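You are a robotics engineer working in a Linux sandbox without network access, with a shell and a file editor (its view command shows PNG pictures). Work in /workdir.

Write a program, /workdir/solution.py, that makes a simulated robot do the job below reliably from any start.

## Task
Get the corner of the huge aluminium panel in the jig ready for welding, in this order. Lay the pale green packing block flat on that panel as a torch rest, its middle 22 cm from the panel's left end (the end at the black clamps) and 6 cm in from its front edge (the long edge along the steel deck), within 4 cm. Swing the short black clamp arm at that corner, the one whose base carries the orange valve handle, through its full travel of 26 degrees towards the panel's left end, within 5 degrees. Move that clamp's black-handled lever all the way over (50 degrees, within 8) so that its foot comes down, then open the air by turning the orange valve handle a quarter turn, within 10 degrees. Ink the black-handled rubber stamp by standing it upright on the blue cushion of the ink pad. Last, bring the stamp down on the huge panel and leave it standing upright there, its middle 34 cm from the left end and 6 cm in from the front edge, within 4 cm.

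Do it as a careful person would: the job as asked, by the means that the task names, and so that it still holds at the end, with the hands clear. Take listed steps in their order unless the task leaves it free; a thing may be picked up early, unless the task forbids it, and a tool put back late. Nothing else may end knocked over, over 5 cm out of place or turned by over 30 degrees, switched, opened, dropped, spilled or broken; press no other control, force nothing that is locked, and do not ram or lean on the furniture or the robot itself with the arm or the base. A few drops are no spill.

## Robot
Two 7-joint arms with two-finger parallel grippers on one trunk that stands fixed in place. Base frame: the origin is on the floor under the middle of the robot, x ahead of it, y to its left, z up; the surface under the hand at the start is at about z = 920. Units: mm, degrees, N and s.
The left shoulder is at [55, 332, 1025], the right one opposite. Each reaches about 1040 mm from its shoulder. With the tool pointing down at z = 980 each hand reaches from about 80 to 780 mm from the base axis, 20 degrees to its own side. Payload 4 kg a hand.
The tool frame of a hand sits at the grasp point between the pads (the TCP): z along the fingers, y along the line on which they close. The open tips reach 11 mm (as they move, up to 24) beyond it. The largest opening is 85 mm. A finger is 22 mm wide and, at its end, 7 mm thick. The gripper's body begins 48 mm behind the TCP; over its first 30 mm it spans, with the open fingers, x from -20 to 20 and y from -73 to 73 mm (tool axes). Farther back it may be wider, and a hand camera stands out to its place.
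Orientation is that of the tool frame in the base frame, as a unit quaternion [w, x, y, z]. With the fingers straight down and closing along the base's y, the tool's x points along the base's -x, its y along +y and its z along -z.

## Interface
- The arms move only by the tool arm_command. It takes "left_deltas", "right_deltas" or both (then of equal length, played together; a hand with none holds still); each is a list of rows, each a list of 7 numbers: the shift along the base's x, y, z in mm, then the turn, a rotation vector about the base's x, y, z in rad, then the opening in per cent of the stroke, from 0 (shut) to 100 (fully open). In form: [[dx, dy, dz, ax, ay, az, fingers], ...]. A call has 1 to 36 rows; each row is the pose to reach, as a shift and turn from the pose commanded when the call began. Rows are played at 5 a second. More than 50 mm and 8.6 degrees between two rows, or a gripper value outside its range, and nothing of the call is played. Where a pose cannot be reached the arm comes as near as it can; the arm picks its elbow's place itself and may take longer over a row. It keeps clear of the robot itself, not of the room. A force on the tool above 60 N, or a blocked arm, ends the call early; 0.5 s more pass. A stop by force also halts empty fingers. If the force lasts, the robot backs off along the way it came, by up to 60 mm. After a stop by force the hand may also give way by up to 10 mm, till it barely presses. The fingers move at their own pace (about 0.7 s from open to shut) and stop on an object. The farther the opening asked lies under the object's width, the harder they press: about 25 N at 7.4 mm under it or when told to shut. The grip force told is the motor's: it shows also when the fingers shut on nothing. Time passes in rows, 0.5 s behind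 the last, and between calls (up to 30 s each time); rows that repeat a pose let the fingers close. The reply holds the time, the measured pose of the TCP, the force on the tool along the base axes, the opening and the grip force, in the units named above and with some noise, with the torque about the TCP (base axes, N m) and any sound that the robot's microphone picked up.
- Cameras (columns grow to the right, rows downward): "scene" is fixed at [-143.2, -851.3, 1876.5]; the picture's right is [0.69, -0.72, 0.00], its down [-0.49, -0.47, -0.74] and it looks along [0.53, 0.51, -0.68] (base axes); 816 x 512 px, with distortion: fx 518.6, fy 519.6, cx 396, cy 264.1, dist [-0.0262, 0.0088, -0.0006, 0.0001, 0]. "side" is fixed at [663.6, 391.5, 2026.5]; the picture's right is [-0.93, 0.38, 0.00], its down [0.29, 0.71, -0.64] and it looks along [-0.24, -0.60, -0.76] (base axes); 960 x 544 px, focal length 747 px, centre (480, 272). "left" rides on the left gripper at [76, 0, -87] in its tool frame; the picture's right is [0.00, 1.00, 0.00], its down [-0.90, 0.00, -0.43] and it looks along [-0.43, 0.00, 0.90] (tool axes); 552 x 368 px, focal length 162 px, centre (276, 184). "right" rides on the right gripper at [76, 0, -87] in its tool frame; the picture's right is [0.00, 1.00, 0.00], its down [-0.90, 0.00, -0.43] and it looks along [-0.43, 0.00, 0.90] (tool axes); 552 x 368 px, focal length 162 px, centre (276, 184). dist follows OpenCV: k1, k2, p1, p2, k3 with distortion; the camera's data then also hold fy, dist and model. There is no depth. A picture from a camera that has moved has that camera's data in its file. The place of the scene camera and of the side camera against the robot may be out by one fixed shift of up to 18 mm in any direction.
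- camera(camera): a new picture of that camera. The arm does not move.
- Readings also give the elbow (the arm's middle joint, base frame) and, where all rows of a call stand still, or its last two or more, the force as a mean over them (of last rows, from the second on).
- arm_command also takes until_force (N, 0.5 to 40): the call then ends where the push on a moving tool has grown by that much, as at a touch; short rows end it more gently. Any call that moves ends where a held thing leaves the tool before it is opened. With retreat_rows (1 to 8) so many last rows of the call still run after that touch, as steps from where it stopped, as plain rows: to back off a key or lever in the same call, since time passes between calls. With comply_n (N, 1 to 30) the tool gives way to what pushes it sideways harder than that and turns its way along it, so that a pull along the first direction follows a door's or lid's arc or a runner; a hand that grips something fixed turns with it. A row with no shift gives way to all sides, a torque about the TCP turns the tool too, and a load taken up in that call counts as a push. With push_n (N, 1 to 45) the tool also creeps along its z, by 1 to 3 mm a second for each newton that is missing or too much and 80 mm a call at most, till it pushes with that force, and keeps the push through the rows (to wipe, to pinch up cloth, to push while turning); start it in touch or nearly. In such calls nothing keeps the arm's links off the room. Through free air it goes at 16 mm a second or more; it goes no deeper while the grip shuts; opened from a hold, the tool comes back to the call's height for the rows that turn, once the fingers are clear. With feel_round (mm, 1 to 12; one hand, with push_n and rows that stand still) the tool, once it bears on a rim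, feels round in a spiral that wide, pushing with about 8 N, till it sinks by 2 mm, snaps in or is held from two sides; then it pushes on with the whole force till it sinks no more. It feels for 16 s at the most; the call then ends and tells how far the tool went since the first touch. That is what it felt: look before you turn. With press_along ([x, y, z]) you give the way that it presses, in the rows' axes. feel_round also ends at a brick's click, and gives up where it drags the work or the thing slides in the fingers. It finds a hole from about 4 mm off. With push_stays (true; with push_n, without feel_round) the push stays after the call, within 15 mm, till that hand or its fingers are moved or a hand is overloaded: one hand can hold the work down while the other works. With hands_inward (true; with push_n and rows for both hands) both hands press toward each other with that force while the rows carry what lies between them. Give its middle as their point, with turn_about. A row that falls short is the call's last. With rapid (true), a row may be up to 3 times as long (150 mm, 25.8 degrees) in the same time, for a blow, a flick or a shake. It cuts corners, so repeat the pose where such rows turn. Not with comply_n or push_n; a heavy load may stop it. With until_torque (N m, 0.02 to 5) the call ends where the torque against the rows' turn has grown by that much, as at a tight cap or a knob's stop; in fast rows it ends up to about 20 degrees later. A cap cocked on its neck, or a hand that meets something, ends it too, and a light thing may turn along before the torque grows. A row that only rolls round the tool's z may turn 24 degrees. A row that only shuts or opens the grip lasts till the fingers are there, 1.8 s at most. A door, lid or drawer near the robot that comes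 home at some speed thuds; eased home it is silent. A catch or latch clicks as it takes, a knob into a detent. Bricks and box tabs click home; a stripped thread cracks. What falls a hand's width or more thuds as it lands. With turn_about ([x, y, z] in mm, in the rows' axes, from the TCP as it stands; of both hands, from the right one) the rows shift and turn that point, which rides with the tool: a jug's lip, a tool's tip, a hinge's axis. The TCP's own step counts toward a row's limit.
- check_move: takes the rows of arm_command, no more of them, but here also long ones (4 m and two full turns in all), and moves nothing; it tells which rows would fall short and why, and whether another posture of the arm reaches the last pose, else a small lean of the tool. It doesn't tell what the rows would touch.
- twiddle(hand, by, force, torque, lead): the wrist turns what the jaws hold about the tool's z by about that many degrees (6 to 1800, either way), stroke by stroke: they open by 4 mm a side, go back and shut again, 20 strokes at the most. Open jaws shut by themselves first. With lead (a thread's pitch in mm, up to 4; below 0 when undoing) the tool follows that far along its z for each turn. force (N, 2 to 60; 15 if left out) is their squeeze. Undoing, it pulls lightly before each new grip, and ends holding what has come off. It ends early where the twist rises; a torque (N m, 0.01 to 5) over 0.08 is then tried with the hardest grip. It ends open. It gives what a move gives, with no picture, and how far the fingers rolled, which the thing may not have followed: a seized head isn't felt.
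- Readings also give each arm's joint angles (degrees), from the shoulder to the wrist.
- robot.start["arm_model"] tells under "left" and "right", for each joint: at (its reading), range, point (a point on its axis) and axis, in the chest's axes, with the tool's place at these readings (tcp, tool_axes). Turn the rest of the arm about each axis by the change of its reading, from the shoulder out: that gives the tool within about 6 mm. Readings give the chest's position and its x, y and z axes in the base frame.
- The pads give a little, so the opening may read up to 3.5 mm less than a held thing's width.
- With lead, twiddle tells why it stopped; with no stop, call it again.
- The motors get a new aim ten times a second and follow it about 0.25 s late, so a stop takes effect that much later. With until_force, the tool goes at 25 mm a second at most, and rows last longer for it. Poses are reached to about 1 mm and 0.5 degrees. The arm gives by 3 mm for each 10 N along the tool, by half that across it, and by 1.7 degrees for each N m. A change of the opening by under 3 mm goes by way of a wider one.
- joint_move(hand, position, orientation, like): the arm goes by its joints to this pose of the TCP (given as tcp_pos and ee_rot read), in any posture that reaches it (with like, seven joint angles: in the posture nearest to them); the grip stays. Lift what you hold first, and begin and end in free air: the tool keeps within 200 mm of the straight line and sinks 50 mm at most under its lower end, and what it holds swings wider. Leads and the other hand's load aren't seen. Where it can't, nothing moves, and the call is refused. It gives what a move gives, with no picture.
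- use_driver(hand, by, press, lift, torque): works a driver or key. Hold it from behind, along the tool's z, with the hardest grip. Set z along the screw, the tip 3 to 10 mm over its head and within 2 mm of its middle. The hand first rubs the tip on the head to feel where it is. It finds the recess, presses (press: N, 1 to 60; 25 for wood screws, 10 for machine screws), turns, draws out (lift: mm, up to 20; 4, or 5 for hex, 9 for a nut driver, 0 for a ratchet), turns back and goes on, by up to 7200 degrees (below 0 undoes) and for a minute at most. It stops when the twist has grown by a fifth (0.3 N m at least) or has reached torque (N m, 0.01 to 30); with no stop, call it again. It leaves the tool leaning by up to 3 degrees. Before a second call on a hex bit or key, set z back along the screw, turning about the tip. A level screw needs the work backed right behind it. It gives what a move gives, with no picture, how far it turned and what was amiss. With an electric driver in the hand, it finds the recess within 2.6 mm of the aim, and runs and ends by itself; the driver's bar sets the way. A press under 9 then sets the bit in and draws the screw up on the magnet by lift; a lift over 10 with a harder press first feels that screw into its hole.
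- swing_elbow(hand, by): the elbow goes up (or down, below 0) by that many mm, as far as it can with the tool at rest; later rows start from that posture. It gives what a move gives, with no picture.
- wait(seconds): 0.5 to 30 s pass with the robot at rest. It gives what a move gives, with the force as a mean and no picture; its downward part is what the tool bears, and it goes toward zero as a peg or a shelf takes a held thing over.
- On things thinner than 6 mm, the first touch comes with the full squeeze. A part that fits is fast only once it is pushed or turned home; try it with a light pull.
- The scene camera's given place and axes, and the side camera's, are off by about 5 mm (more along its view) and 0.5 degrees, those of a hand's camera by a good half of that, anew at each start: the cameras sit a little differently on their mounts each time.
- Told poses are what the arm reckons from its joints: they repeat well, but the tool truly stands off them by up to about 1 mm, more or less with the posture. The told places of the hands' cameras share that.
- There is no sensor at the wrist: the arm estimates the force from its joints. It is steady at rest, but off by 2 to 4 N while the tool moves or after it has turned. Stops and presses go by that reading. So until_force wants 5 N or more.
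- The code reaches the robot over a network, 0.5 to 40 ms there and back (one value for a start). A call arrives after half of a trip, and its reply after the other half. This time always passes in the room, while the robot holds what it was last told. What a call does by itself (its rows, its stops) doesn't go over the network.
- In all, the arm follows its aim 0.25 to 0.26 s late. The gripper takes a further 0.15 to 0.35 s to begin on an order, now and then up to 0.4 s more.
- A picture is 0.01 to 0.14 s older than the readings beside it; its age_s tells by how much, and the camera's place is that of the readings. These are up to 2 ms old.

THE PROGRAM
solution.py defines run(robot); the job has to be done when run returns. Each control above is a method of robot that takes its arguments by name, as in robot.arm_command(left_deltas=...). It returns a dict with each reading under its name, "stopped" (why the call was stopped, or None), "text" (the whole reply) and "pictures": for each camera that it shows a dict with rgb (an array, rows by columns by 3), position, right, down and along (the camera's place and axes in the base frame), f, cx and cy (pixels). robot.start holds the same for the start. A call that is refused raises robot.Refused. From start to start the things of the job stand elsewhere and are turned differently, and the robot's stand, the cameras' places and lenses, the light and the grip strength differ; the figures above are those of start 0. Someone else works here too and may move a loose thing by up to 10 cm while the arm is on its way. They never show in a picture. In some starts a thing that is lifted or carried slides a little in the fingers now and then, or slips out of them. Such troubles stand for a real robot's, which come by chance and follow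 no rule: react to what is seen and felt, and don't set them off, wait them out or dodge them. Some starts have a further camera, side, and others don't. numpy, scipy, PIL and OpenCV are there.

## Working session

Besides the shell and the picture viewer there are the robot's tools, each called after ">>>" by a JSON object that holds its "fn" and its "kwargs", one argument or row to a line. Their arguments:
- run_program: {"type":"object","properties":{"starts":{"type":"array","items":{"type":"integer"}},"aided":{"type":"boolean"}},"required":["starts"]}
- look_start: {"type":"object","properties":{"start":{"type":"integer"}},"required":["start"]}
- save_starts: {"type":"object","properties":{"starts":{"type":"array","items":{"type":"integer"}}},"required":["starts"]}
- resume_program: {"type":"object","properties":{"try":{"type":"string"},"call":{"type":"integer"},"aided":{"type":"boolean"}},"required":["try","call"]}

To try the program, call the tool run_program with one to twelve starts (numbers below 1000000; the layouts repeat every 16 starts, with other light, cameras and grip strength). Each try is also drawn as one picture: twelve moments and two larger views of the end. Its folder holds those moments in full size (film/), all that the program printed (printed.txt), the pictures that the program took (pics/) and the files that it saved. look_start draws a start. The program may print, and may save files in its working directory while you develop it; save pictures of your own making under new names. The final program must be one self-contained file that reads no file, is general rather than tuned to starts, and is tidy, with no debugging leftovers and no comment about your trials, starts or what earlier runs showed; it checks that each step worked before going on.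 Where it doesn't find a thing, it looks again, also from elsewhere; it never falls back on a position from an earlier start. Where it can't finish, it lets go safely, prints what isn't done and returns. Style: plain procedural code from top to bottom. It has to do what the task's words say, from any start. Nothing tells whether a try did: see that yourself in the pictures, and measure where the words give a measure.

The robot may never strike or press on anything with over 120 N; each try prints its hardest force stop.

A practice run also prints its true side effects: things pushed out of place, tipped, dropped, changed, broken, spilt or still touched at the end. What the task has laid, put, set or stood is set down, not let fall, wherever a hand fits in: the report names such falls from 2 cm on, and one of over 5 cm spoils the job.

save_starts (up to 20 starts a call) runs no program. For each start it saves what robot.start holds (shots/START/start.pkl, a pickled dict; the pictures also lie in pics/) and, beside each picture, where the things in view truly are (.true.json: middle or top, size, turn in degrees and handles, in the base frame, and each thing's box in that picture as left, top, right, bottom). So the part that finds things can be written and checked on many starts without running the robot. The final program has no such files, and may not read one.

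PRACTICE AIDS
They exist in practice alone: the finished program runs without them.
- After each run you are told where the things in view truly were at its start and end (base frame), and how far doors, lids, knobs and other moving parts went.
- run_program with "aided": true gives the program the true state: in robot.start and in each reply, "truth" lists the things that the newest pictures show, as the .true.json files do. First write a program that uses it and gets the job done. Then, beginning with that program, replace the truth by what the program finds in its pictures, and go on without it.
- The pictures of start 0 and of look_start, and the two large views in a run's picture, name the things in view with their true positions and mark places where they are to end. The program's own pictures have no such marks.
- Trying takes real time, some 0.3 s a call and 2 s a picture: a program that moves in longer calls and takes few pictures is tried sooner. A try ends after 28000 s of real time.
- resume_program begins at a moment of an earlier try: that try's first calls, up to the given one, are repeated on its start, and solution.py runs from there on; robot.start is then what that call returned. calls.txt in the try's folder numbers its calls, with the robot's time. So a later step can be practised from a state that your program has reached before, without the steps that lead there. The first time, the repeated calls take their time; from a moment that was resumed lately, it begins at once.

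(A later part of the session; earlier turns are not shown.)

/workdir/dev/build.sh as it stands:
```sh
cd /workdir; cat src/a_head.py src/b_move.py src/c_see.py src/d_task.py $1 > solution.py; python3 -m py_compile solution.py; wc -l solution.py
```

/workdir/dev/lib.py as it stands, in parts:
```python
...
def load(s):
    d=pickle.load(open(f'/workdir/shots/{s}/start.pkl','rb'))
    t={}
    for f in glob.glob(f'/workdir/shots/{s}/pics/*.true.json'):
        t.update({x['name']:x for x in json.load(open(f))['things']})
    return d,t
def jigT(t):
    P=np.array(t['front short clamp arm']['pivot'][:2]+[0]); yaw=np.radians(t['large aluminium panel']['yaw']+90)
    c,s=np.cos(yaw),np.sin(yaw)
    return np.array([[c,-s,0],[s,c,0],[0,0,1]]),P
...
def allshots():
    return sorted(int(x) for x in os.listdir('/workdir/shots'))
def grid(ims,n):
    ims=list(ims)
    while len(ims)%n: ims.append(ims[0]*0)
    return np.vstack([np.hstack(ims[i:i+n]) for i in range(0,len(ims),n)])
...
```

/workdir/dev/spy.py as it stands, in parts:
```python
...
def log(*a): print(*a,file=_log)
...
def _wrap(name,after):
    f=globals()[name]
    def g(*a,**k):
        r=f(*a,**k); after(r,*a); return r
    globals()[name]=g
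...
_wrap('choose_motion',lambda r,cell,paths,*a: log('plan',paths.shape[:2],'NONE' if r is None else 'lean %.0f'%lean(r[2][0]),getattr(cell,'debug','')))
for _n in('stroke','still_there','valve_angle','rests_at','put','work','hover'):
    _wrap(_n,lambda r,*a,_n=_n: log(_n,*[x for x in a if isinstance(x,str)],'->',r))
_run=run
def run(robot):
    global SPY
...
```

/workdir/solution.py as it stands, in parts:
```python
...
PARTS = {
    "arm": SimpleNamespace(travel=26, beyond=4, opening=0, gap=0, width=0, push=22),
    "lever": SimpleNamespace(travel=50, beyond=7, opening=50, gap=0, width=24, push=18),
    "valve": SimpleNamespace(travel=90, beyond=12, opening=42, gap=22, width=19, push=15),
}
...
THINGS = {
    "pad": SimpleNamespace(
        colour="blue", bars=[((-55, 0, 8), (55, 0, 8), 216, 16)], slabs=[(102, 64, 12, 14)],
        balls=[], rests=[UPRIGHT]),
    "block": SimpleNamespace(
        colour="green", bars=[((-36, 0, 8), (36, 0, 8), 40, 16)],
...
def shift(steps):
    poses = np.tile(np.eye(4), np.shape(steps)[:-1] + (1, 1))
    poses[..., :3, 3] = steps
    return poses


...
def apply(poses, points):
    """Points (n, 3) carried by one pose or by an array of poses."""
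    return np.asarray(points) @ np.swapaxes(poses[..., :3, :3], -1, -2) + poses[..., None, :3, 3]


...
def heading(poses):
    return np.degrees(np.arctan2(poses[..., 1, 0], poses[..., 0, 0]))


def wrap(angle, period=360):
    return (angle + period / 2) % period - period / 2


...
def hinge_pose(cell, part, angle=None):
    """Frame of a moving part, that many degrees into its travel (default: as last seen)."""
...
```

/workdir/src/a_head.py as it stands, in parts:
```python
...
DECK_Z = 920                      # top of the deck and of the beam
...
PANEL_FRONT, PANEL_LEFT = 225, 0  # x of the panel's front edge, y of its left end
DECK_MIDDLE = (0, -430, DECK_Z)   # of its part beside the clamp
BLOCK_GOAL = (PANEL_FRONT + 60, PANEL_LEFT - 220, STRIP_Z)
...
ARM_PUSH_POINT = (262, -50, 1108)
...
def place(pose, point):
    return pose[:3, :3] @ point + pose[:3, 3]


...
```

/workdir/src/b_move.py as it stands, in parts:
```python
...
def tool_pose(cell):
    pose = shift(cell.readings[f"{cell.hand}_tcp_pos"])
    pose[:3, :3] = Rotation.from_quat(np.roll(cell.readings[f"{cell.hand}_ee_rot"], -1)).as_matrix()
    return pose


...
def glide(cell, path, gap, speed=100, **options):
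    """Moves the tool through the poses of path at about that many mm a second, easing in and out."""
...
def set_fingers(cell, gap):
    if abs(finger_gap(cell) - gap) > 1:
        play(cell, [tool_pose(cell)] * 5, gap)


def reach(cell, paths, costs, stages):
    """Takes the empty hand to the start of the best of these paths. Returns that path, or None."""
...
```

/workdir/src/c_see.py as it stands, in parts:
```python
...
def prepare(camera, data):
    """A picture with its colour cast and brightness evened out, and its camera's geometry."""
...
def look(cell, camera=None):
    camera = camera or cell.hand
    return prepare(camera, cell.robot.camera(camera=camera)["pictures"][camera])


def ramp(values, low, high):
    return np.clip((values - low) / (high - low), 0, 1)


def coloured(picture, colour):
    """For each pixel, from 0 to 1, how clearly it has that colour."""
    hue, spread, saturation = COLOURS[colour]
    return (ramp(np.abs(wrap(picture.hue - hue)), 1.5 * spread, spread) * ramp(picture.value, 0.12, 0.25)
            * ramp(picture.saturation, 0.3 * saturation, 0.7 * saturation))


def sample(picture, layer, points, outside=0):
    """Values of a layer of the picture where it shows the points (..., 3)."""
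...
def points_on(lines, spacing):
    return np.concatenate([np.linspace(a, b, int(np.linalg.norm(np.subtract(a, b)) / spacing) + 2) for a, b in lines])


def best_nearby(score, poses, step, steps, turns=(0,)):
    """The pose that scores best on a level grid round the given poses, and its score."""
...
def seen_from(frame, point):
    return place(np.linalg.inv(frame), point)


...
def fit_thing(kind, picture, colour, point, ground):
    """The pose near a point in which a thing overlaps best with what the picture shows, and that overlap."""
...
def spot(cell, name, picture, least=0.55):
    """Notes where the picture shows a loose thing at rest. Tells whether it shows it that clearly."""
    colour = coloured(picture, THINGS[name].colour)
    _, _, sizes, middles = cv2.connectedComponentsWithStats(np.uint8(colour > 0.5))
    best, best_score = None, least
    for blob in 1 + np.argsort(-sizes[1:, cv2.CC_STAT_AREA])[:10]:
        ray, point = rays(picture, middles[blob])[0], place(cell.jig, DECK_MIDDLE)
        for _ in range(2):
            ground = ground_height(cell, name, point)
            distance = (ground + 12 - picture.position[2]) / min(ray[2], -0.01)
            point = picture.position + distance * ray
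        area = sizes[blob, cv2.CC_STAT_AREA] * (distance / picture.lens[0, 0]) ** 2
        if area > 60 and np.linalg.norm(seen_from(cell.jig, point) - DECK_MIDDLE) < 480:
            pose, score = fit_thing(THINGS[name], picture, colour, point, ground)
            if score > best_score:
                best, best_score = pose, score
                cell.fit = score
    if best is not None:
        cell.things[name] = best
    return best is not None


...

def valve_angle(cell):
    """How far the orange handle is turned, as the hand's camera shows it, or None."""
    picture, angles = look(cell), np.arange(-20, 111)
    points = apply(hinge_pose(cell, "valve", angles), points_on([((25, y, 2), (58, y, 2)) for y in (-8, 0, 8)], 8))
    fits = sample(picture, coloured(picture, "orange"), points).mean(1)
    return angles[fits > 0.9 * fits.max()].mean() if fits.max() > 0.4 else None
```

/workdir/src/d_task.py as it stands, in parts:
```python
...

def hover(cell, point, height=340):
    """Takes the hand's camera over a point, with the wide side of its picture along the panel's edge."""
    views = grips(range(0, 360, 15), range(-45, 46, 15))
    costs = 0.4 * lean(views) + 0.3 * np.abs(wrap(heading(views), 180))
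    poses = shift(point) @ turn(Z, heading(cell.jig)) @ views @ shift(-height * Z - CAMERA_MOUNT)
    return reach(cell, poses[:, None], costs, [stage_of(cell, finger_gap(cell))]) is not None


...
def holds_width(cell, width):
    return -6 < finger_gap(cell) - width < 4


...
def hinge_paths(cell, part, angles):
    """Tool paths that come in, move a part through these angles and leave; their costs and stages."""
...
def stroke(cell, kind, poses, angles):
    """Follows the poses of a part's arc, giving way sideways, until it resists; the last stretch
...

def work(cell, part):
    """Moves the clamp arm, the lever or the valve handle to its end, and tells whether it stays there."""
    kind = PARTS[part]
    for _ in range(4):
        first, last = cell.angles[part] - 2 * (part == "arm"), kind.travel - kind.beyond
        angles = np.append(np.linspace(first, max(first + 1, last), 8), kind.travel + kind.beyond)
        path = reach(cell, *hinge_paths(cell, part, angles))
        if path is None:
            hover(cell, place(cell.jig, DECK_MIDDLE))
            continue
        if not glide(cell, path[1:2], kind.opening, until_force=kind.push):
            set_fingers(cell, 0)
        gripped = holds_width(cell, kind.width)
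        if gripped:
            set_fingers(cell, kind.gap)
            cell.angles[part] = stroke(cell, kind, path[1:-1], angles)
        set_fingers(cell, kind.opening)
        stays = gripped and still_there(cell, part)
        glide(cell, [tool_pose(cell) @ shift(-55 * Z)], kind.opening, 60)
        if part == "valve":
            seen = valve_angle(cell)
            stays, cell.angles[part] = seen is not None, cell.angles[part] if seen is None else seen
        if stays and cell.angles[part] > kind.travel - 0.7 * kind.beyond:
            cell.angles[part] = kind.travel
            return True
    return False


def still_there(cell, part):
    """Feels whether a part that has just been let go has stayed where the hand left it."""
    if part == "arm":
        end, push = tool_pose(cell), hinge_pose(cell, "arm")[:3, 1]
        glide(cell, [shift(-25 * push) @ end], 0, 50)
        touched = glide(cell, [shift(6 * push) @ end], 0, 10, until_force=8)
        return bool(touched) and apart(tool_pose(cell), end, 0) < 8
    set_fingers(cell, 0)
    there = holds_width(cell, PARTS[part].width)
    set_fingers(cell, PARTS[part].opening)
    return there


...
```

```bash
cd /workdir && cut -c1-150 runs/009_start2/log.txt | sed 's/ q \[[^]]*\]//' | head -150
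```

```text
jig [ 355. -210.] 0.25 score 1.7 err [ 16. -10.]
spot pad aside [ 347. -727.  920.] 52 up fit 0.88 err 15 dyaw -1 ([344.0, -712.0, 934.0], -127.0, None)
spot pad aside [ 362. -733.  920.] 52 up fit 0.90 err 28 dyaw -1 ([344.0, -712.0, 934.0], -127.0, None)
spot block aside [ 223. -594.  920.] 32 up fit 0.80 err 24 dyaw -2 ([210.0, -573.0, 928.0], -146.0, 0)
plan (168, 1) lean 0 (1, 0, 0, 13)
   # 1 arm_c 7 t 8.4 p [297.2, -648.5, 1154.9] F [-0.6, 0.0, -0.5] gap 85.1 cpu 6.4
   # 2 arm_c 7 t 10.3 p [433.1, -639.9, 1178.0] F [-0.4, -0.4, 0.5] gap 85.1 
hover -> True
   # 3 camera right
jig [ 336.5 -210. ] 0.40 score 36.1 err [ -2.5 -10. ]
   # 4 camera right
spot block  [ 217. -579.  920.] 36 up fit 0.73 err 9 dyaw 2 ([210.0, -573.0, 928.0], -146.0, 0)
rests_at block -> False
plan (1872, 15) lean 30 (1, 51, 54, 63)
   # 5 arm_c 9 t 15.0 p [312.7, -621.9, 1100.5] F [-0.6, 0.0, -0.7] gap 85.1 cpu 1.8
   # 6 arm_c 9 t 17.4 p [197.7, -593.4, 1011.1] F [-0.4, 0.4, -0.2] gap 85.1 
   # 7 arm_c 5 t 19.3 p [197.8, -593.3, 1011.1] F [-0.5, 0.0, 0.5] gap 66.4 
   # 8 camera right
spot block  [ 215. -574.  920.] 34 up fit 0.90 err 5 dyaw 0 
   # 9 arm_c 3 10 t 21.7 p [202.2, -582.3, 984.5] F [-0.1, 0.8, -0.1] gap 66.4 
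   # 10 camera right
spot pad aside [ 341. -704.  920.] 53 up fit 0.87 err 9 dyaw 0 ([344.0, -712.0, 934.0], -127.0, None)
spot block  [ 174. -562.  920.] 38 up fit 0.90 err 15 dyaw 4 ([161.0, -555.0, 928.0], -146.0, 0)
spot stamp aside [ 443. -592.  920.] 9 up fit 0.80 err 47 dyaw 38 ([396.0, -596.0, 957.0], -29.0, 0)
   # 11 arm_c 4 t 23.9 p [194.7, -588.4, 1010.8] F [-0.7, -0.4, -1.7] gap 66.4 
   # 12 camera right
spot block  [ 134. -546.  920.] 33 up fit 0.92 err 8 dyaw 0 ([127.0, -542.0, 928.0], -147.0, 0)
rests_at block -> False
plan (1872, 15) lean 30 (0, 37, 41, 45)
   # 13 arm_c 5 t 26.8 p [113.8, -558.4, 1010.5] F [-0.4, -0.1, -1.5] gap 66.4 cpu 1.4
   # 14 camera right
spot pad aside [ 340. -703.  920.] 55 up fit 0.78 err 10 dyaw 2 ([344.0, -712.0, 934.0], -127.0, None)
spot block  [ 131. -542.  920.] 34 up fit 0.89 err 4 dyaw 1 
   # 15 arm_c 3 10 t 29.2 p [117.5, -551.1, 985.3] F [0.5, 0.7, -0.3] gap 66.4 
   # 16 camera right
spot block  [ 128. -543.  920.] 34 up fit 0.89 err 1 dyaw 1 
spot stamp aside [ 389. -588.  920.] 161 up fit 0.81 err 10 dyaw 10 ([396.0, -596.0, 957.0], -29.0, 0)
   # 17 arm_c 3 10 t 31.3 p [124.0, -546.2, 965.9] F [-0.7, -0.7, -0.8] gap 66.4 
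   # 18 camera right
spot block  [ 129. -544.  920.] 31 up fit 0.86 err 3 dyaw -2 
spot stamp aside [ 380. -578.  920.] 0 up fit 0.83 err 24 dyaw 29 ([396.0, -596.0, 957.0], -29.0, 0)
   # 19 arm_c 3 10 t 33.4 p [129.0, -542.7, 946.2] F [0.9, 0.1, 0.1] gap 66.4 
   # 20 camera right
spot block  [ 127. -544.  920.] 36 up fit 0.83 err 2 dyaw 3 
   # 21 arm_c 5 t 36.3 p [129.0, -542.5, 946.1] F [1.1, 0.6, -0.2] gap 38.1 
   # 22 arm_c 5 t 37.9 p [128.9, -542.1, 984.7] F [-0.3, 0.4, -0.4] gap 38.1 
   # 23 arm_c 30 t 44.4 p [622.3, -429.1, 984.4] F [0.0, -0.4, -1.5] gap 38.1 
   # 24 arm_c 2 t 45.5 p [622.3, -430.7, 984.9] F [0.3, 0.2, -1.6] gap 37.6 
   # 25 arm_c 11 6 t 48.0 p [622.3, -429.4, 969.1] F [-0.4, -1.0, 1.3] gap 37.6  stopped in row 10 (right hand): the
   # 26 arm_c 5 t 50.0 p [622.2, -429.4, 969.1] F [-0.4, 0.0, 1.4] gap 53.6 
   # 27 arm_c 7 t 51.9 p [611.1, -449.7, 1033.2] F [-0.2, -0.1, 0.2] gap 53.6 
   # 28 camera right
spot block  [ 624. -429.  943.] 60 up fit 0.87 err 3 dyaw 1 
rests_at block -> True
put block -> True
plan (312, 11) lean 90 (0, 0, 0, 9)
   # 29 arm_c 8 t 54.8 p [553.0, -447.3, 1085.9] F [0.3, 1.0, -0.6] gap 53.6 
   # 30 arm_c 7 t 56.7 p [497.3, -454.3, 1108.1] F [-0.4, 0.1, -1.0] gap 53.6 
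   # 31 arm_c 5 t 59.2 p [497.3, -454.1, 1108.1] F [-1.1, 0.7, -0.9] gap 0.0 
   # 32 arm_c 4 22 t 62.0 p [525.6, -405.6, 1107.3] F [1.5, -1.0, 0.0] gap 0.0 
   # 33 arm_c 6 22 t 63.7 p [537.1, -394.4, 1108.0] F [-0.7, 1.2, -0.1] gap 0.0 
   # 34 arm_c 6 22 t 65.5 p [545.2, -386.6, 1107.8] F [-7.3, -5.1, 1.1] gap 0.0 
   # 35 arm_c 7 22 t 67.4 p [558.8, -370.3, 1107.8] F [-4.6, -8.9, 1.0] gap 0.0 
   # 36 arm_c 6 22 t 69.1 p [567.4, -357.8, 1107.9] F [1.1, -10.7, 1.5] gap 0.0 
   # 37 arm_c 6 22 t 70.9 p [577.3, -342.5, 1107.8] F [1.7, -10.8, 0.4] gap 0.0 
   # 38 arm_c 6 22 t 72.6 p [583.7, -328.0, 1107.9] F [2.4, -10.3, -0.5] gap 0.0 
   # 39 arm_c 6 22 t 74.3 p [589.8, -313.0, 1107.9] F [3.8, -11.5, -2.2] gap 0.0 
   # 40 arm_c 36 12 t 81.3 p [598.9, -286.5, 1107.8] F [0.3, -2.3, 0.3] gap 0.0  stopped in row 32 (right hand): th
stroke -> 27.90954773869347
   # 41 arm_c 4 t 82.6 p [599.6, -310.7, 1108.3] F [0.8, 1.3, 0.9] gap 0.0 
   # 42 arm_c 17 8 t 86.7 p [599.0, -286.5, 1107.8] F [0.1, -1.8, -0.4] gap 0.0  stopped in row 17 (right hand): th
still_there arm -> True
   # 43 arm_c 6 t 88.5 p [599.8, -341.2, 1107.4] F [0.1, -1.0, -0.9] gap 0.0 
work arm -> True
plan (408, 11) lean 75 (1, 7, 7, 23)
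   # 44 arm_c 12 t 92.3 p [592.9, -328.3, 1180.4] F [-0.5, -1.4, -0.1] gap 0.0 
   # 45 arm_c 11 t 95.0 p [566.1, -331.2, 1228.0] F [-0.6, -1.2, 2.5] gap 0.0 
   # 46 arm_c 11 t 97.8 p [551.7, -297.3, 1281.7] F [-1.8, -2.6, 4.4] gap 0.0 
   # 47 arm_c 5 t 100.1 p [551.9, -296.9, 1281.4] F [-1.7, -2.4, 3.9] gap 49.9 
   # 48 arm_c 4 18 t 102.8 p [589.1, -260.0, 1268.2] F [0.5, 0.0, -0.7] gap 49.9 
   # 49 arm_c 5 t 105.0 p [588.0, -258.3, 1268.9] F [-2.6, 2.4, 2.7] gap 24.0 
   # 50 arm_c 5 t 106.5 p [588.1, -258.3, 1268.9] F [-1.4, 2.8, 3.3] gap 24.0 
   # 51 arm_c 7 18 t 108.4 p [600.3, -258.8, 1261.5] F [-2.8, 3.4, 2.8] gap 24.0 
   # 52 arm_c 7 18 t 110.3 p [610.2, -259.6, 1254.0] F [-0.7, 4.5, 3.2] gap 24.0 
   # 53 arm_c 7 18 t 112.3 p [619.8, -260.2, 1245.3] F [0.4, 7.5, 4.4] gap 24.0 
   # 54 arm_c 7 18 t 114.2 p [628.8, -261.0, 1234.5] F [0.6, 3.7, 2.7] gap 24.0 
   # 55 arm_c 7 18 t 116.2 p [635.5, -261.7, 1224.8] F [0.9, 4.6, 1.7] gap 24.0 
   # 56 arm_c 7 18 t 118.1 p [641.4, -262.3, 1213.9] F [1.3, 3.9, 0.4] gap 24.0 
   # 57 arm_c 7 18 t 120.0 p [646.6, -262.6, 1201.5] F [1.8, 2.5, 3.9] gap 24.0 
   # 58 arm_c 36 12 t 126.6 p [649.5, -263.1, 1192.1] F [0.3, -1.6, -1.3] gap 24.0  stopped in row 30 (right hand): 
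stroke -> 48.12060301507538
   # 59 arm_c 5 t 128.5 p [649.5, -263.0, 1192.2] F [-0.5, -1.3, -1.4] gap 50.4 
   # 60 arm_c 5 t 130.7 p [649.5, -263.0, 1192.2] F [-1.0, -1.7, -1.5] gap 24.0 
   # 61 arm_c 5 t 132.8 p [649.5, -263.1, 1192.3] F [-0.6, -1.3, -1.6] gap 50.4 
still_there lever -> True
   # 62 arm_c 6 t 134.5 p [637.5, -301.5, 1229.7] F [-0.8, -1.9, -2.4] gap 50.4 
work lever -> True
plan (42, 11) lean 22 (6, 20, 29, 85)
   # 63 arm_c 12 t 140.3 p [475.4, -294.5, 1367.6] F [0.3, -1.2, -2.4] gap 49.9 cpu 2.8
   # 64 arm_c 10 t 142.8 p [334.1, -305.9, 1323.9] F [0.2, -2.3, -0.8] gap 50.4 
   # 65 arm_c 9 t 145.2 p [237.8, -258.0, 1240.7] F [1.0, -2.2, -1.9] gap 50.4 
   # 66 arm_c 9 t 147.5 p [240.1, -155.5, 1173.9] F [1.6, -1.3, -2.9] gap 50.4 
   # 67 arm_c 5 t 149.4 p [239.6, -155.3, 1174.1] F [0.3, -2.5, -1.6] gap 42.4 
   # 68 arm_c 4 15 t 152.2 p [258.6, -146.0, 1123.2] F [1.6, 0.6, 1.9] gap 42.4 
   # 69 arm_c 5 t 154.3 p [259.9, -145.8, 1124.1] F [4.3, 2.6, 2.2] gap 17.9 
   # 70 arm_c 5 t 156.2 p [258.5, -145.7, 1123.1] F [1.0, 0.4, 0.4] gap 22.1 
   # 71 arm_c 11 15 t 158.9 p [251.3, -147.2, 1124.8] F [4.5, -0.5, 2.6] gap 22.7 
   # 72 arm_c 11 15 t 161.7 p [243.9, -149.9, 1124.8] F [7.5, 0.8, 2.7] gap 22.7 
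   # 73 arm_c 11 15 t 164.4 p [233.5, -153.1, 1123.0] F [7.7, 3.4, 2.3] gap 23.2 
   # 74 arm_c 11 15 t 167.2 p [226.6, -159.1, 1123.1] F [5.9, 1.2, 1.5] gap 22.7 
   # 75 arm_c 11 15 t 169.9 p [221.9, -166.8, 1123.1] F [6.0, 6.4, 0.7] gap 22.7 
   # 76 arm_c 11 15 t 172.6 p [217.4, -173.5, 1124.0] F [2.3, 5.2, 1.6] gap 22.7 
   # 77 arm_c 11 15 t 175.4 p [215.0, -182.4, 1123.6] F [1.4, 4.6, 0.0] gap 22.7 
   # 78 arm_c 36 12 t 182.4 p [215.7, -185.1, 1123.8] F [2.1, 4.5, 0.1] gap 22.4  stopped in row 33 (right hand): t
stroke -> 80.98492462311557
   # 79 arm_c 5 t 184.8 p [215.5, -184.8, 1123.8] F [0.5, 0.6, 0.4] gap 41.9 
   # 80 arm_c 5 t 186.9 p [215.5, -182.0, 1124.0] F [0.7, 7.4, 0.3] gap 16.0 
   # 81 arm_c 5 t 189.4 p [215.5, -181.9, 1124.0] F [0.4, 0.3, -0.4] gap 42.4 
still_there valve -> True
   # 82 arm_c 6 t 191.2 p [215.2, -188.8, 1178.5] F [1.6, 0.5, -0.2] gap 42.4 
   # 83 camera right
valve_angle -> 78.0
plan (42, 11) lean 0 (1, 4, 4, 22)
   # 84 arm_c 4 t 193.5 p [215.5, -182.0, 1179.1] F [0.9, 1.1, 0.2] gap 42.4 
   # 85 arm_c 4 15 t 196.3 p [215.0, -182.5, 1123.9] F [-0.1, 0.1, -0.8] gap 42.4 
   # 86 arm_c 5 t 198.4 p [214.7, -179.5, 1124.0] F [-1.6, 3.0, -0.6] gap 19.2 
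   # 87 arm_c 5 t 200.8 p [214.7, -179.1, 1123.9] F [1.4, 0.2, -1.2] gap 22.1 
   # 88 arm_c 3 15 t 201.9 p [214.3, -181.8, 1124.0] F [-4.5, 7.6, -1.2] gap 22.7 
   # 89 arm_c 2 15 t 202.8 p [214.6, -182.3, 1124.1] F [-2.2, 6.1, 1.1] gap 22.7 
   # 90 arm_c 2 15 t 203.8 p [215.5, -182.5, 1124.3] F [-3.3, 8.4, -0.7] gap 22.7 
   # 91 arm_c 2 15 t 204.7 p [215.8, -182.6, 1124.3] F [-2.2, 6.3, -0.3] gap 22.4 
   # 92 arm_c 2 15 t 205.6 p [216.5, -182.5, 1124.0] F [0.4, 5.2, 0.6] gap 22.4 
   # 93 arm_c 2 15 t 206.6 p [216.4, -182.6, 1123.9] F [1.6, 6.0, 1.0] gap 22.7 
   # 94 arm_c 2 15 t 207.5 p [214.9, -182.5, 1124.0] F [0.5, 4.3, 0.1] gap 22.4 
   # 95 arm_c 36 12 t 213.4 p [215.6, -184.3, 1124.1] F [2.0, 5.6, 1.4] gap 22.4  stopped in row 27 (right hand): t
stroke -> 80.89447236180905
   # 96 arm_c 5 t 216.0 p [215.6, -184.0, 1124.1] F [-0.4, 1.1, 1.0] gap 41.9 
   # 97 arm_c 5 t 218.1 p [215.9, -180.4, 1124.4] F [1.9, 7.1, 1.0] gap 16.0 
   # 98 arm_c 5 t 220.4 p [215.9, -180.2, 1124.4] F [0.1, 0.3, 1.1] gap 42.4 
still_there valve -> True
   # 99 arm_c 6 t 222.2 p [214.3, -186.3, 1178.9] F [0.2, 0.3, 0.2] gap 42.4 
   # 100 camera right
valve_angle -> 76.0
plan (42, 11) lean 0 (1, 4, 4, 20)
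   # 101 arm_c 4 t 224.5 p [215.2, -180.3, 1178.4] F [-0.2, 0.0, 1.0] gap 42.4 
   # 102 arm_c 4 15 t 227.2 p [215.8, -179.8, 1123.8] F [-0.5, -1.5, 0.9] gap 42.4 
   # 103 arm_c 5 t 229.3 p [215.2, -176.7, 1124.3] F [-0.9, 4.7, -0.1] gap 18.9 
   # 104 arm_c 5 t 231.5 p [215.3, -176.7, 1124.4] F [0.3, 0.0, 1.1] gap 22.4 
   # 105 arm_c 3 15 t 232.6 p [215.3, -180.4, 1124.3] F [-2.9, 8.7, -0.9] gap 23.2 
   # 106 arm_c 2 15 t 233.6 p [216.0, -181.2, 1123.7] F [-3.5, 6.9, 1.2] gap 23.2 
```

```bash
cd /workdir && ls runs/009_start2/pics | head -40; cat dev/lib.py | head -60; python3 -c "
import cv2,glob,numpy as np
f=sorted(glob.glob('runs/009_start2/pics/*right.png'))
print(f)
"
```

```text
000_left.json
000_left.png
000_right.json
000_right.png
000_scene.json
000_scene.png
000_side.json
000_side.png
004_right.json
004_right.png
005_right.json
005_right.png
010_right.json
010_right.png
013_right.json
013_right.png
015_right.json
015_right.png
018_right.json
018_right.png
020_right.json
020_right.png
022_right.json
022_right.png
025_right.json
025_right.png
035_right.json
035_right.png
108_right.json
108_right.png
128_right.json
128_right.png
147_right.json
147_right.png
166_right.json
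166_right.png
import pickle,json,glob,numpy as np,cv2,os
def load(s):
    d=pickle.load(open(f'/workdir/shots/{s}/start.pkl','rb'))
    t={}
    for f in glob.glob(f'/workdir/shots/{s}/pics/*.true.json'):
        t.update({x['name']:x for x in json.load(open(f))['things']})
    return d,t
def jigT(t):
    P=np.array(t['front short clamp arm']['pivot'][:2]+[0]); yaw=np.radians(t['large aluminium panel']['yaw']+90)
    c,s=np.cos(yaw),np.sin(yaw)
    return np.array([[c,-s,0],[s,c,0],[0,0,1]]),P
def proj(c,X):
    X=np.atleast_2d(np.asarray(X,float))-c['position']
    z=X@np.array(c['along']); x=X@np.array(c['right'])/z; y=X@np.array(c['down'])/z
    if c.get('dist') is not None:
        k1,k2,p1,p2,k3=c['dist']; r=x*x+y*y; g=1+k1*r+k2*r*r+k3*r**3
        x,y=x*g+2*p1*x*y+p2*(r+2*x*x),y*g+p1*(r+2*y*y)+2*p2*x*y
    return np.stack([c['cx']+c['f']*x,c['cy']+c.get('fy',c['f'])*y],-1),z
def tojig(c,R,P):
    c=dict(c)
    c['position']=R.T@(np.array(c['position'])-P)
    for k in('right','down','along'): c[k]=R.T@np.array(c[k])
    return c
def allshots():
    return sorted(int(x) for x in os.listdir('/workdir/shots'))
def grid(ims,n):
    ims=list(ims)
    while len(ims)%n: ims.append(ims[0]*0)
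    return np.vstack([np.hstack(ims[i:i+n]) for i in range(0,len(ims),n)])
def virt(c,target,half,size=600,gamma=0.7):
    "virtual pinhole view centred on target, +-half mm"
    a=np.array(target,float)-c['position']; d=np.linalg.norm(a); a/=d
    r=np.cross(a,[0,0,1.]); 
    if np.linalg.norm(r)<0.15: r=np.cross(a,[1.,0,0])
    r/=np.linalg.norm(r); dn=np.cross(a,r)
    f=size/2*d/half
    u,v=np.meshgrid(np.arange(size)+.5-size/2,np.arange(size)+.5-size/2)
    X=c['position']+(a+u[...,None]/f*r+v[...,None]/f*dn).reshape(-1,3)*d
    p,_=proj(c,X); p=(p-0.5).reshape(size,size,2).astype(np.float32)
    im=cv2.remap(c['rgb'],p[...,0],p[...,1],cv2.INTER_CUBIC)
    im=(255*(im/255.)**gamma).astype(np.uint8)
    return dict(position=c['position'],right=r,down=dn,along=a,f=f,cx=size/2,cy=size/2,rgb=im)
def bacams():
    ba=pickle.load(open('/workdir/dev/ba.pkl','rb')); out={}
    for (s,k),v in ba.items():
        d,t=load(s); c=dict(d['pictures'][k]); c.update(v); out[s,k]=c
    return out
def ortho(cams,o,a,b,ra,rb,sc,tick=20,gamma=0.6,mode='median'):
    A,B=np.meshgrid(np.arange(ra[0],ra[1],1/sc),np.arange(rb[1],rb[0],-1/sc))
    X=(np.array(o)+A[...,None]*np.array(a)+B[...,None]*np.array(b)).reshape(-1,3)
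    st=[]
    for c in cams:
        p,z=proj(c,X); p=(p-.5).reshape(*A.shape,2).astype(np.float32)
        im=c['rgb'].astype(np.float32); im=im/np.percentile(im,60,axis=(0,1)).astype(np.float32)*130
        st.append(cv2.remap(im,p[...,0],p[...,1],cv2.INTER_CUBIC,borderValue=(np.nan,)*3).astype(np.float16))
    acc=np.zeros(st[0].shape,np.float32); n=acc.copy()
    for x in st: acc+=np.nan_to_num(x); n+=np.isfinite(x)
    im=acc/np.maximum(n,1)
    im=np.ascontiguousarray((255*np.clip(im/255,0,1)**gamma).astype(np.uint8)[...,::-1])
    for x in range(int(np.ceil(ra[0]/tick))*tick,int(ra[1]),tick):
['runs/009_start2/pics/000_right.png', 'runs/009_start2/pics/004_right.png', 'runs/009_start2/pics/005_right.png', 'runs/009_start2/pics/010_right.png', 'runs/009_start2/pics/013_right.png', 'runs/009_start2/pics/015_right.png', 'runs/009_start2/pics/018_right.png', 'runs/009_start2/pics/020_right.png', 'runs/009_start2/pics/022_right.png', 'runs/009_start2/pics/025_right.png', 'runs/009_start2/pics/035_right.png', 'runs/009_start2/pics/108_right.png', 'runs/009_start2/pics/128_right.png', 'runs/009_start2/pics/147_right.png', 'runs/009_start2/pics/166_right.png']
```

```bash
cd /workdir && cat runs/009_start2/pics/004_right.json; cat >> dev/lib.py <<'E'
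def pic(path):
    c=json.load(open(path[:-4]+'.json')); c['rgb']=cv2.imread(path)[...,::-1].copy(); return c
E
cat > dev/show.py <<'E'
import sys,cv2,numpy as np
sys.path.insert(0,'/workdir/dev')
from lib import grid
d=sys.argv[1]; ims=[]
import glob
for n in sys.argv[2:]:
    f=glob.glob(f'/workdir/runs/{d}/pics/{int(n):03d}_*.png')[0]; im=cv2.resize(cv2.imread(f),(736,490),interpolation=cv2.INTER_CUBIC)
    cv2.putText(im,n,(5,20),0,0.7,(0,255,255),2); ims.append(im)
cv2.imwrite('/tmp/v.png',grid(ims,2))
E
python3 dev/show.py 009_start2 4 13 35 108
```

```text
{"position": [358.5, -639.8, 1263.6], "right": [-0.003, 1.0, -0.004], "down": [0.9047, 0.0043, 0.426], "along": [0.426, -0.0022, -0.9047], "f": 162.4, "cx": 276.0, "cy": 184.0, "age_s": 0.019}
```

View /tmp/v.png

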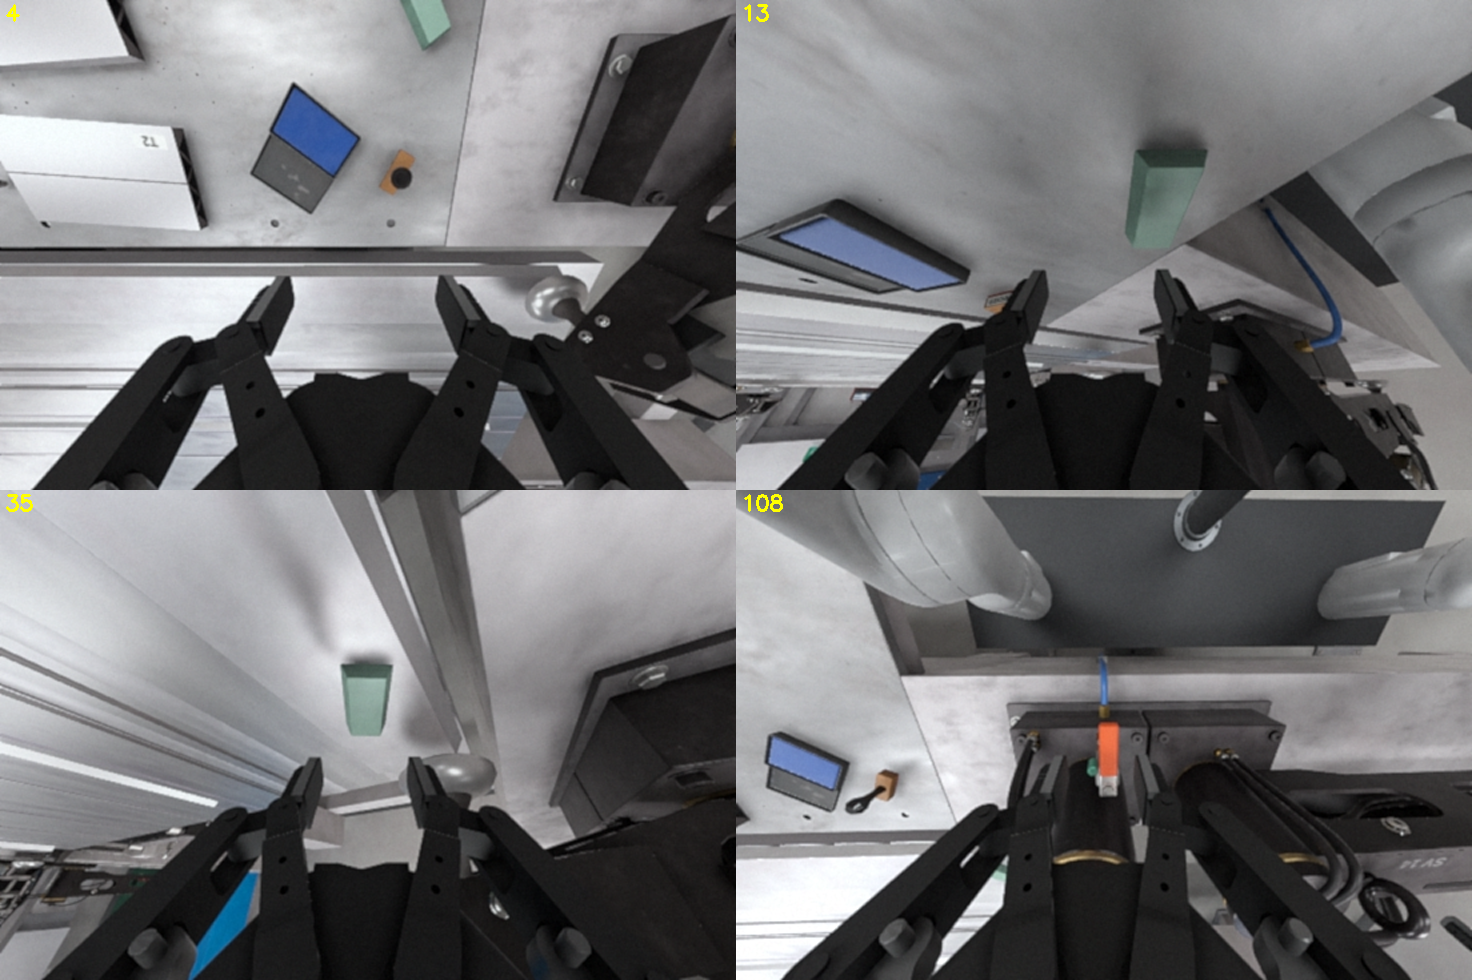

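```bash
cd /workdir && python3 - <<'E'
p='src/c_see.py'; s=open(p).read()
i=s.index("def valve_angle")
s=s[:i]+'''def see_valve(cell):
    """Notes how far the hand's camera shows the orange handle turned. Returns its offset from
    where the jig's frame puts it, or None if it isn't seen."""
    picture, shut = look(cell), hinge_pose(cell, "valve", 0)
    orange = coloured(picture, "orange")
    inside, outside = (points_on([((26, -y, 4), (x, -y, 4)), ((26, y, 4), (x, y, 4)), ((x, -y, 4), (x, y, 4))], 3)
                       for x, y in ((63, 7.5), (67, 11)))

    def score(poses):
        return (sample(picture, orange, apply(poses, inside)).mean(1)
                - sample(picture, orange, apply(poses, outside)).mean(1))

    pose, _ = best_nearby(score, shut, 2, 8, range(-12, 103, 3))
    pose, fit = best_nearby(score, pose, 0.5, 5, range(-4, 5))
    if fit < 0.45:
        return None
    cell.angles["valve"] = np.clip(wrap(heading(pose) - heading(shut)), 0, PARTS["valve"].travel)
    return (pose - shut)[:3, 3]
'''
s=s.replace("""            pose, score = fit_thing(THINGS[name], picture, colour, point, ground)
""","""            pose, score = fit_thing(THINGS[name], picture, colour, point, ground)
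            # A grazing view, or one past the fingers, deserves less trust.
            score *= ramp(-ray[2], 0, 0.6) * (0.85 + 0.15 * sample(picture, picture.open_view, point[None])[0])
""")
open(p,'w').write(s)
E
sh dev/build.sh; cat > /tmp/t.py <<'E'
import sys; sys.path[:0]=['/workdir','/workdir/dev']
from lib import *
import solution as S
from types import SimpleNamespace
for n in (108,128,147,166):
    c=pic(f'/workdir/runs/009_start2/pics/{n}_right.png')
    P=S.prepare('right',c)
    S.look=lambda cell: P
    cell=SimpleNamespace(jig=S.shift([339,-200,0]),angles={'valve':0})
    b=S.best_nearby
    def bb(*a):
        r=b(*a); print('  fit',round(r[1],2),S.heading(r[0])); return r
    S.best_nearby=bb
    print(S.see_valve(cell),cell.angles); S.best_nearby=b
    o=S.coloured(P,'orange')
    T=S.hinge_pose(cell,'valve',89)
    print([int(9*v) for v in S.sample(P,o,S.apply(T,[(u,-1,4) for u in range(14,74,2)]))])
    print([int(9*v) for v in S.sample(P,o,S.apply(T,[(45,u,4) for u in range(-14,15,1)]))])
import collections
R=collections.defaultdict(list)
for s in allshots():
    d,t=load(s); Rm,Pv=jigT(t)
    for n in('packing block','rubber stamp','ink pad'):
        if n in t: R[n].append(Rm.T@(np.array(t[n].get('centre') or t[n].get('top'))-Pv))
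for n in R: print(n,np.min(R[n],0).round(),np.max(R[n],0).round())
E
python3 /tmp/t.py
```

```text
1011 solution.py
  fit 0.95 -177.00000000000003
  fit 0.98 -178.00000000000003
[-1.5 -1.   0. ] {'valve': np.float64(90.0)}
[0, 1, 8, 9, 9, 9, 9, 9, 9, 9, 9, 9, 9, 9, 9, 9, 9, 9, 9, 9, 9, 9, 9, 9, 9, 9, 9, 0, 0, 0]
[0, 0, 0, 0, 0, 0, 0, 0, 1, 8, 9, 9, 9, 9, 9, 9, 9, 9, 9, 9, 9, 9, 9, 9, 9, 9, 6, 1, 0]
  fit 0.89 -177.00000000000003
  fit 0.98 -179.00000000000003
[-2.  0.  0.] {'valve': np.float64(90.0)}
[0, 2, 8, 9, 9, 9, 9, 9, 9, 9, 9, 9, 9, 9, 9, 9, 9, 9, 9, 9, 9, 9, 9, 9, 9, 9, 9, 4, 0, 0]
[0, 0, 0, 0, 0, 0, 0, 4, 8, 9, 9, 9, 9, 9, 9, 9, 9, 9, 9, 9, 9, 9, 9, 9, 9, 4, 0, 0, 0]
  fit 0.98 -177.00000000000003
  fit 0.99 -178.00000000000003
[-2.  -0.5  0. ] {'valve': np.float64(90.0)}
[0, 2, 9, 9, 9, 9, 9, 9, 9, 9, 9, 9, 9, 9, 9, 9, 9, 9, 9, 9, 9, 9, 9, 9, 9, 9, 9, 2, 0, 0]
[0, 0, 0, 0, 0, 0, 0, 0, 2, 8, 9, 9, 9, 9, 9, 9, 9, 9, 9, 9, 9, 9, 9, 9, 9, 9, 5, 0, 0]
  fit 0.96 179.99999999999997
  fit 0.98 179.99999999999997
[-1.5 -1.5  0. ] {'valve': np.float64(90.0)}
[0, 2, 9, 9, 9, 9, 9, 9, 9, 9, 9, 9, 9, 9, 9, 9, 9, 9, 9, 9, 9, 9, 9, 9, 9, 9, 9, 3, 0, 0]
[0, 0, 0, 0, 0, 0, 0, 1, 7, 8, 9, 9, 9, 9, 9, 9, 9, 9, 9, 9, 9, 9, 9, 9, 9, 7, 2, 0, 0]
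packing block [-157. -538.  928.] [ -78. -345.  928.]
rubber stamp [  -1. -442.  957.] [  57. -322.  957.]
ink pad [-164. -598.  928.] [  44. -480.  934.]
```

```bash
cd /workdir && python3 - <<'E'
p='src/c_see.py'; s=open(p).read()
i=s.index("def see_valve")
s=s[:i]+'''def see_valve(cell):
    """Notes how far the hand's camera shows the orange handle turned, and shifts the jig's frame
    sideways to match it. Tells whether the handle is seen."""
    picture, shut = look(cell), hinge_pose(cell, "valve", 0)
    orange = coloured(picture, "orange")
    inside, outside = (np.array([(a, -y, 4), (b, -y, 4), (b, y, 4), (a, y, 4)])
                       for a, b, y in ((19, 63, 7), (14, 68, 11)))
    inside, outside = (points_on(zip(corners, np.roll(corners, 1, 0)), 3) for corners in (inside, outside))

    def score(poses):
        return (sample(picture, orange, apply(poses, inside)).mean(1)
                - sample(picture, orange, apply(poses, outside)).mean(1))

    pose, _ = best_nearby(score, shut, 2, 8, range(-12, 103, 3))
    pose, fit = best_nearby(score, pose, 0.5, 5, range(-4, 5))
    if fit > 0.5:
        cell.angles["valve"] = np.clip(wrap(heading(pose) - heading(shut)), 0, PARTS["valve"].travel)
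        cell.jig = shift(-seen_from(pose, shut[:3, 3])[1] * pose[:3, 1]) @ cell.jig
    return fit > 0.5

'''
open(p,'w').write(s)
p='src/d_task.py'; s=open(p).read()
i=s.index("def work("); j=s.index("def still_there")
s=s[:i]+'''def work(cell, part):
    """Moves the clamp arm, the lever or the valve handle to its end, and tells whether it stays there."""
    kind = PARTS[part]
    for _ in range(4):
        first, last = cell.angles[part] - 2 * (part == "arm"), kind.travel - kind.beyond
        angles = np.append(np.linspace(first, max(first + 1, last), 8), kind.travel + kind.beyond)
        path, planned = reach(cell, *hinge_paths(cell, part, angles)), cell.jig
        if path is None:
            hover(cell, place(cell.jig, DECK_MIDDLE))
            continue
        if part == "valve" and see_valve(cell):
            path = cell.jig @ np.linalg.inv(planned) @ path
        if not glide(cell, path[1:2], kind.opening, until_force=kind.push):
            set_fingers(cell, 0)
        gripped = holds_width(cell, kind.width)
        if gripped:
            set_fingers(cell, kind.gap)
            cell.angles[part] = stroke(cell, kind, path[1:-1], angles)
        set_fingers(cell, kind.opening)
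        stays = gripped and still_there(cell, part)
        glide(cell, [tool_pose(cell) @ shift(-55 * Z)], kind.opening, 60)
        if part == "valve":
            stays = see_valve(cell) or stays
        excess = cell.angles[part] - kind.travel
        if stays and excess > -0.7 * kind.beyond:
            if part == "arm":
                # Where its end stop was felt places the jig better than the camera does.
                cell.jig = cell.jig @ shift(np.radians(excess) * ARM_PUSH_POINT[0] * Y)
            cell.angles[part] = kind.travel
            return True
    return False


'''+s[j:]
s=s.replace("def hover(cell, point, height=340)","def hover(cell, point, height=360)")
open(p,'w').write(s)
p='src/a_head.py'; s=open(p).read()
s=s.replace("DECK_MIDDLE = (0, -430, DECK_Z)   #","DECK_MIDDLE = (-30, -420, DECK_Z)  #")
open(p,'w').write(s)
p='dev/spy.py'; s=open(p).read()
s=s.replace("'valve_angle',","")
s=s.replace("_run=run\n","""def _sv(r,cell):
    t=SPY.truth.get('front short clamp arm'); log('see_valve',r,cell.angles['valve'],'jig',cell.jig[:2,3].round(1),t and t['pivot'][:2])
_wrap('see_valve',_sv)
_run=run
""")
open(p,'w').write(s)
E
cat > dev/sum.sh <<'E'
for f in "$@"; do echo "=== $f"; grep -v "^   #" /workdir/runs/$f/log.txt | grep -v "aside" | sed -e 's/ up fit/ f/; s/  */ /g' | awk '{ if ($1=="spot" && $0 !~ /NOT|LYING|\(/) {printf "%s:%s/%s ", $2, $(NF-4), $(NF-2)} else print }' | cut -c1-200; done
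E
sh dev/build.sh dev/spy.py
```

```text
1074 solution.py
```

>>> {"fn": "run_program", "kwargs": {
  "starts": [2,10],
  "aided": true
}}

```text
start 2: the program ran to its end; ended at 284 s after 141 calls; force stops 0; side effects: none; picture: runs/010_start2/film.png
truly, at the start (base frame, mm): packing block middle [210.0, -573.0, 928.0], turned -146.0 degrees; large aluminium panel middle [1600.0, -1700.0, 895.0], turned -90.0 degrees; front short clamp arm middle [414.0, -240.0, 1123.0], turned to -26.0 degrees (shut 0.0, open -26.0); front short clamp lever middle [528.0, -343.0, 1215.0], turned to 0.0 degrees (shut 0.0, open 50.0); orange air valve lever middle [265.0, -153.0, 1111.0], turned to 0.0 degrees (shut 0.0, open 90.0); rubber stamp middle [396.0, -596.0, 957.0], turned -29.0 degrees; ink pad top [344.0, -712.0, 934.0], turned -127.0 degrees; front long clamp arm middle [348.0, 249.0, 1099.0], turned to 0.0 degrees (shut 0.0, open -55.0); ink pad middle [373.0, -734.0, 928.0], turned -127.0 degrees; front long clamp lever middle [384.0, 588.0, 1233.0], turned to 0.0 degrees (shut 0.0, open 70.0); front long clamp foot middle [348.0, 683.0, 1005.0], slid to 0.0 (shut 0.0, open 44.0); wire brush middle [-41.0, -968.0, 940.0], turned -90.0 degrees; aluminium test panel middle [190.0, -1060.0, 931.0], turned -87.0 degrees
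truly, at the end (base frame, mm): packing block middle [627.0, -429.0, 951.0], turned -91.0 degrees; large aluminium panel middle [1600.0, -1700.0, 895.0], turned -90.0 degrees; front short clamp arm middle [424.0, -203.0, 1123.0], turned to -0.0 degrees (shut 0.0, open -26.0); front short clamp lever middle [599.0, -247.0, 1170.0], turned to 50.0 degrees (shut 0.0, open 50.0); orange air valve lever middle [237.0, -181.0, 1111.0], turned to 90.0 degrees (shut 0.0, open 90.0); rubber stamp middle [629.0, -539.0, 980.0], turned 62.0 degrees; ink pad top [344.0, -712.0, 934.0], turned -127.0 degrees; front long clamp arm middle [348.0, 249.0, 1099.0], turned to 0.0 degrees (shut 0.0, open -55.0); front long clamp lever middle [384.0, 588.0, 1233.0], turned to 0.0 degrees (shut 0.0, open 70.0); front short clamp foot middle [621.0, -212.0, 964.0], slid to 42.6 (shut 0.0, open 44.0); ink pad middle [373.0, -734.0, 928.0], turned -127.0 degrees; front long clamp foot middle [348.0, 683.0, 1005.0], slid to 0.0 (shut 0.0, open 44.0)
truly, parts that move: front short clamp arm turns from 0 (shut) to -26 (open) degrees: -26 at the start, -26 to 0 on the way, -0 at the end; front short clamp lever turns from 0 (shut) to 50 (open) degrees: 0 at the start, 0 to 50 on the way, 50 at the end; orange air valve lever turns from 0 (shut) to 90 (open) degrees: 0 at the start, 0 to 90 on the way, 90 at the end; front long clamp arm turns from 0 (shut) to -55 (open) degrees: 0 at the start, 0 to 0 on the way, 0 at the end; front long clamp lever turns from 0 (shut) to 70 (open) degrees: 0 at the start, 0 to 0 on the way, 0 at the end; front long clamp foot slides from 0 (shut) to 44 (open) mm: 0 at the start, 0 to 0 on the way, 0 at the end; front short clamp foot slides from 0 (shut) to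 44 (open) mm: 0 at the start, 0 to 42.6 on the way, 42.6 at the end
Done: find the jig
Done: lay the packing block on the panel
Done: swing the short clamp arm
Done: move the clamp's lever over
Done: open the air valve
Done: ink the stamp
Done: stand the stamp on the panel
Done: confirm that block and stamp are in place

start 10: the program ran to its end; ended at 292 s after 138 calls; force stops 0; side effects: none; picture: runs/010_start10/film.png
truly, at the start (base frame, mm): packing block middle [206.0, -499.0, 928.0], turned -146.0 degrees; large aluminium panel middle [1600.0, -1650.0, 895.0], turned -90.0 degrees; front short clamp arm middle [414.0, -190.0, 1123.0], turned to -26.0 degrees (shut 0.0, open -26.0); front short clamp lever middle [528.0, -293.0, 1215.0], turned to 0.0 degrees (shut 0.0, open 50.0); orange air valve lever middle [265.0, -103.0, 1111.0], turned to 0.0 degrees (shut 0.0, open 90.0); rubber stamp middle [385.0, -583.0, 957.0], turned -86.0 degrees; ink pad top [175.0, -696.0, 934.0], turned -91.0 degrees; front long clamp arm middle [348.0, 299.0, 1099.0], turned to 0.0 degrees (shut 0.0, open -55.0); front short clamp foot middle [587.0, -285.0, 1007.0], slid to 0.0 (shut 0.0, open 44.0); front long clamp lever middle [384.0, 638.0, 1233.0], turned to 0.0 degrees (shut 0.0, open 70.0); front long clamp foot middle [348.0, 733.0, 1005.0], slid to 0.0 (shut 0.0, open 44.0)
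truly, at the end (base frame, mm): packing block middle [626.0, -378.0, 951.0], turned 89.0 degrees; large aluminium panel middle [1600.0, -1650.0, 895.0], turned -90.0 degrees; front short clamp arm middle [424.0, -154.0, 1123.0], turned to -0.2 degrees (shut 0.0, open -26.0); front short clamp lever middle [599.0, -198.0, 1170.0], turned to 50.0 degrees (shut 0.0, open 50.0); orange air valve lever middle [237.0, -131.0, 1111.0], turned to 90.0 degrees (shut 0.0, open 90.0); rubber stamp middle [626.0, -492.0, 980.0], turned -99.0 degrees; ink pad top [175.0, -696.0, 934.0], turned -91.0 degrees; front long clamp arm middle [348.0, 299.0, 1099.0], turned to 0.0 degrees (shut 0.0, open -55.0); front short clamp foot middle [621.0, -163.0, 964.0], slid to 42.6 (shut 0.0, open 44.0)
truly, parts that move: front short clamp arm turns from 0 (shut) to -26 (open) degrees: -26 at the start, -26 to 0 on the way, -0.2 at the end; front short clamp lever turns from 0 (shut) to 50 (open) degrees: 0 at the start, 0 to 50 on the way, 50 at the end; orange air valve lever turns from 0 (shut) to 90 (open) degrees: 0 at the start, 0 to 90 on the way, 90 at the end; front long clamp arm turns from 0 (shut) to -55 (open) degrees: 0 at the start, 0 to 0 on the way, 0 at the end; front short clamp foot slides from 0 (shut) to 44 (open) mm: 0 at the start, 0 to 42.6 on the way, 42.6 at the end; front long clamp lever turns from 0 (shut) to 70 (open) degrees: 0 at the start, 0 to 0 on the way, 0 at the end; front long clamp foot slides from 0 (shut) to 44 (open) mm: 0 at the start, 0 to 0 on the way, 0 at the end
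Done: find the jig
Done: lay the packing block on the panel
Done: swing the short clamp arm
Done: move the clamp's lever over
Done: open the air valve
Done: ink the stamp
Done: stand the stamp on the panel
Done: confirm that block and stamp are in place
```

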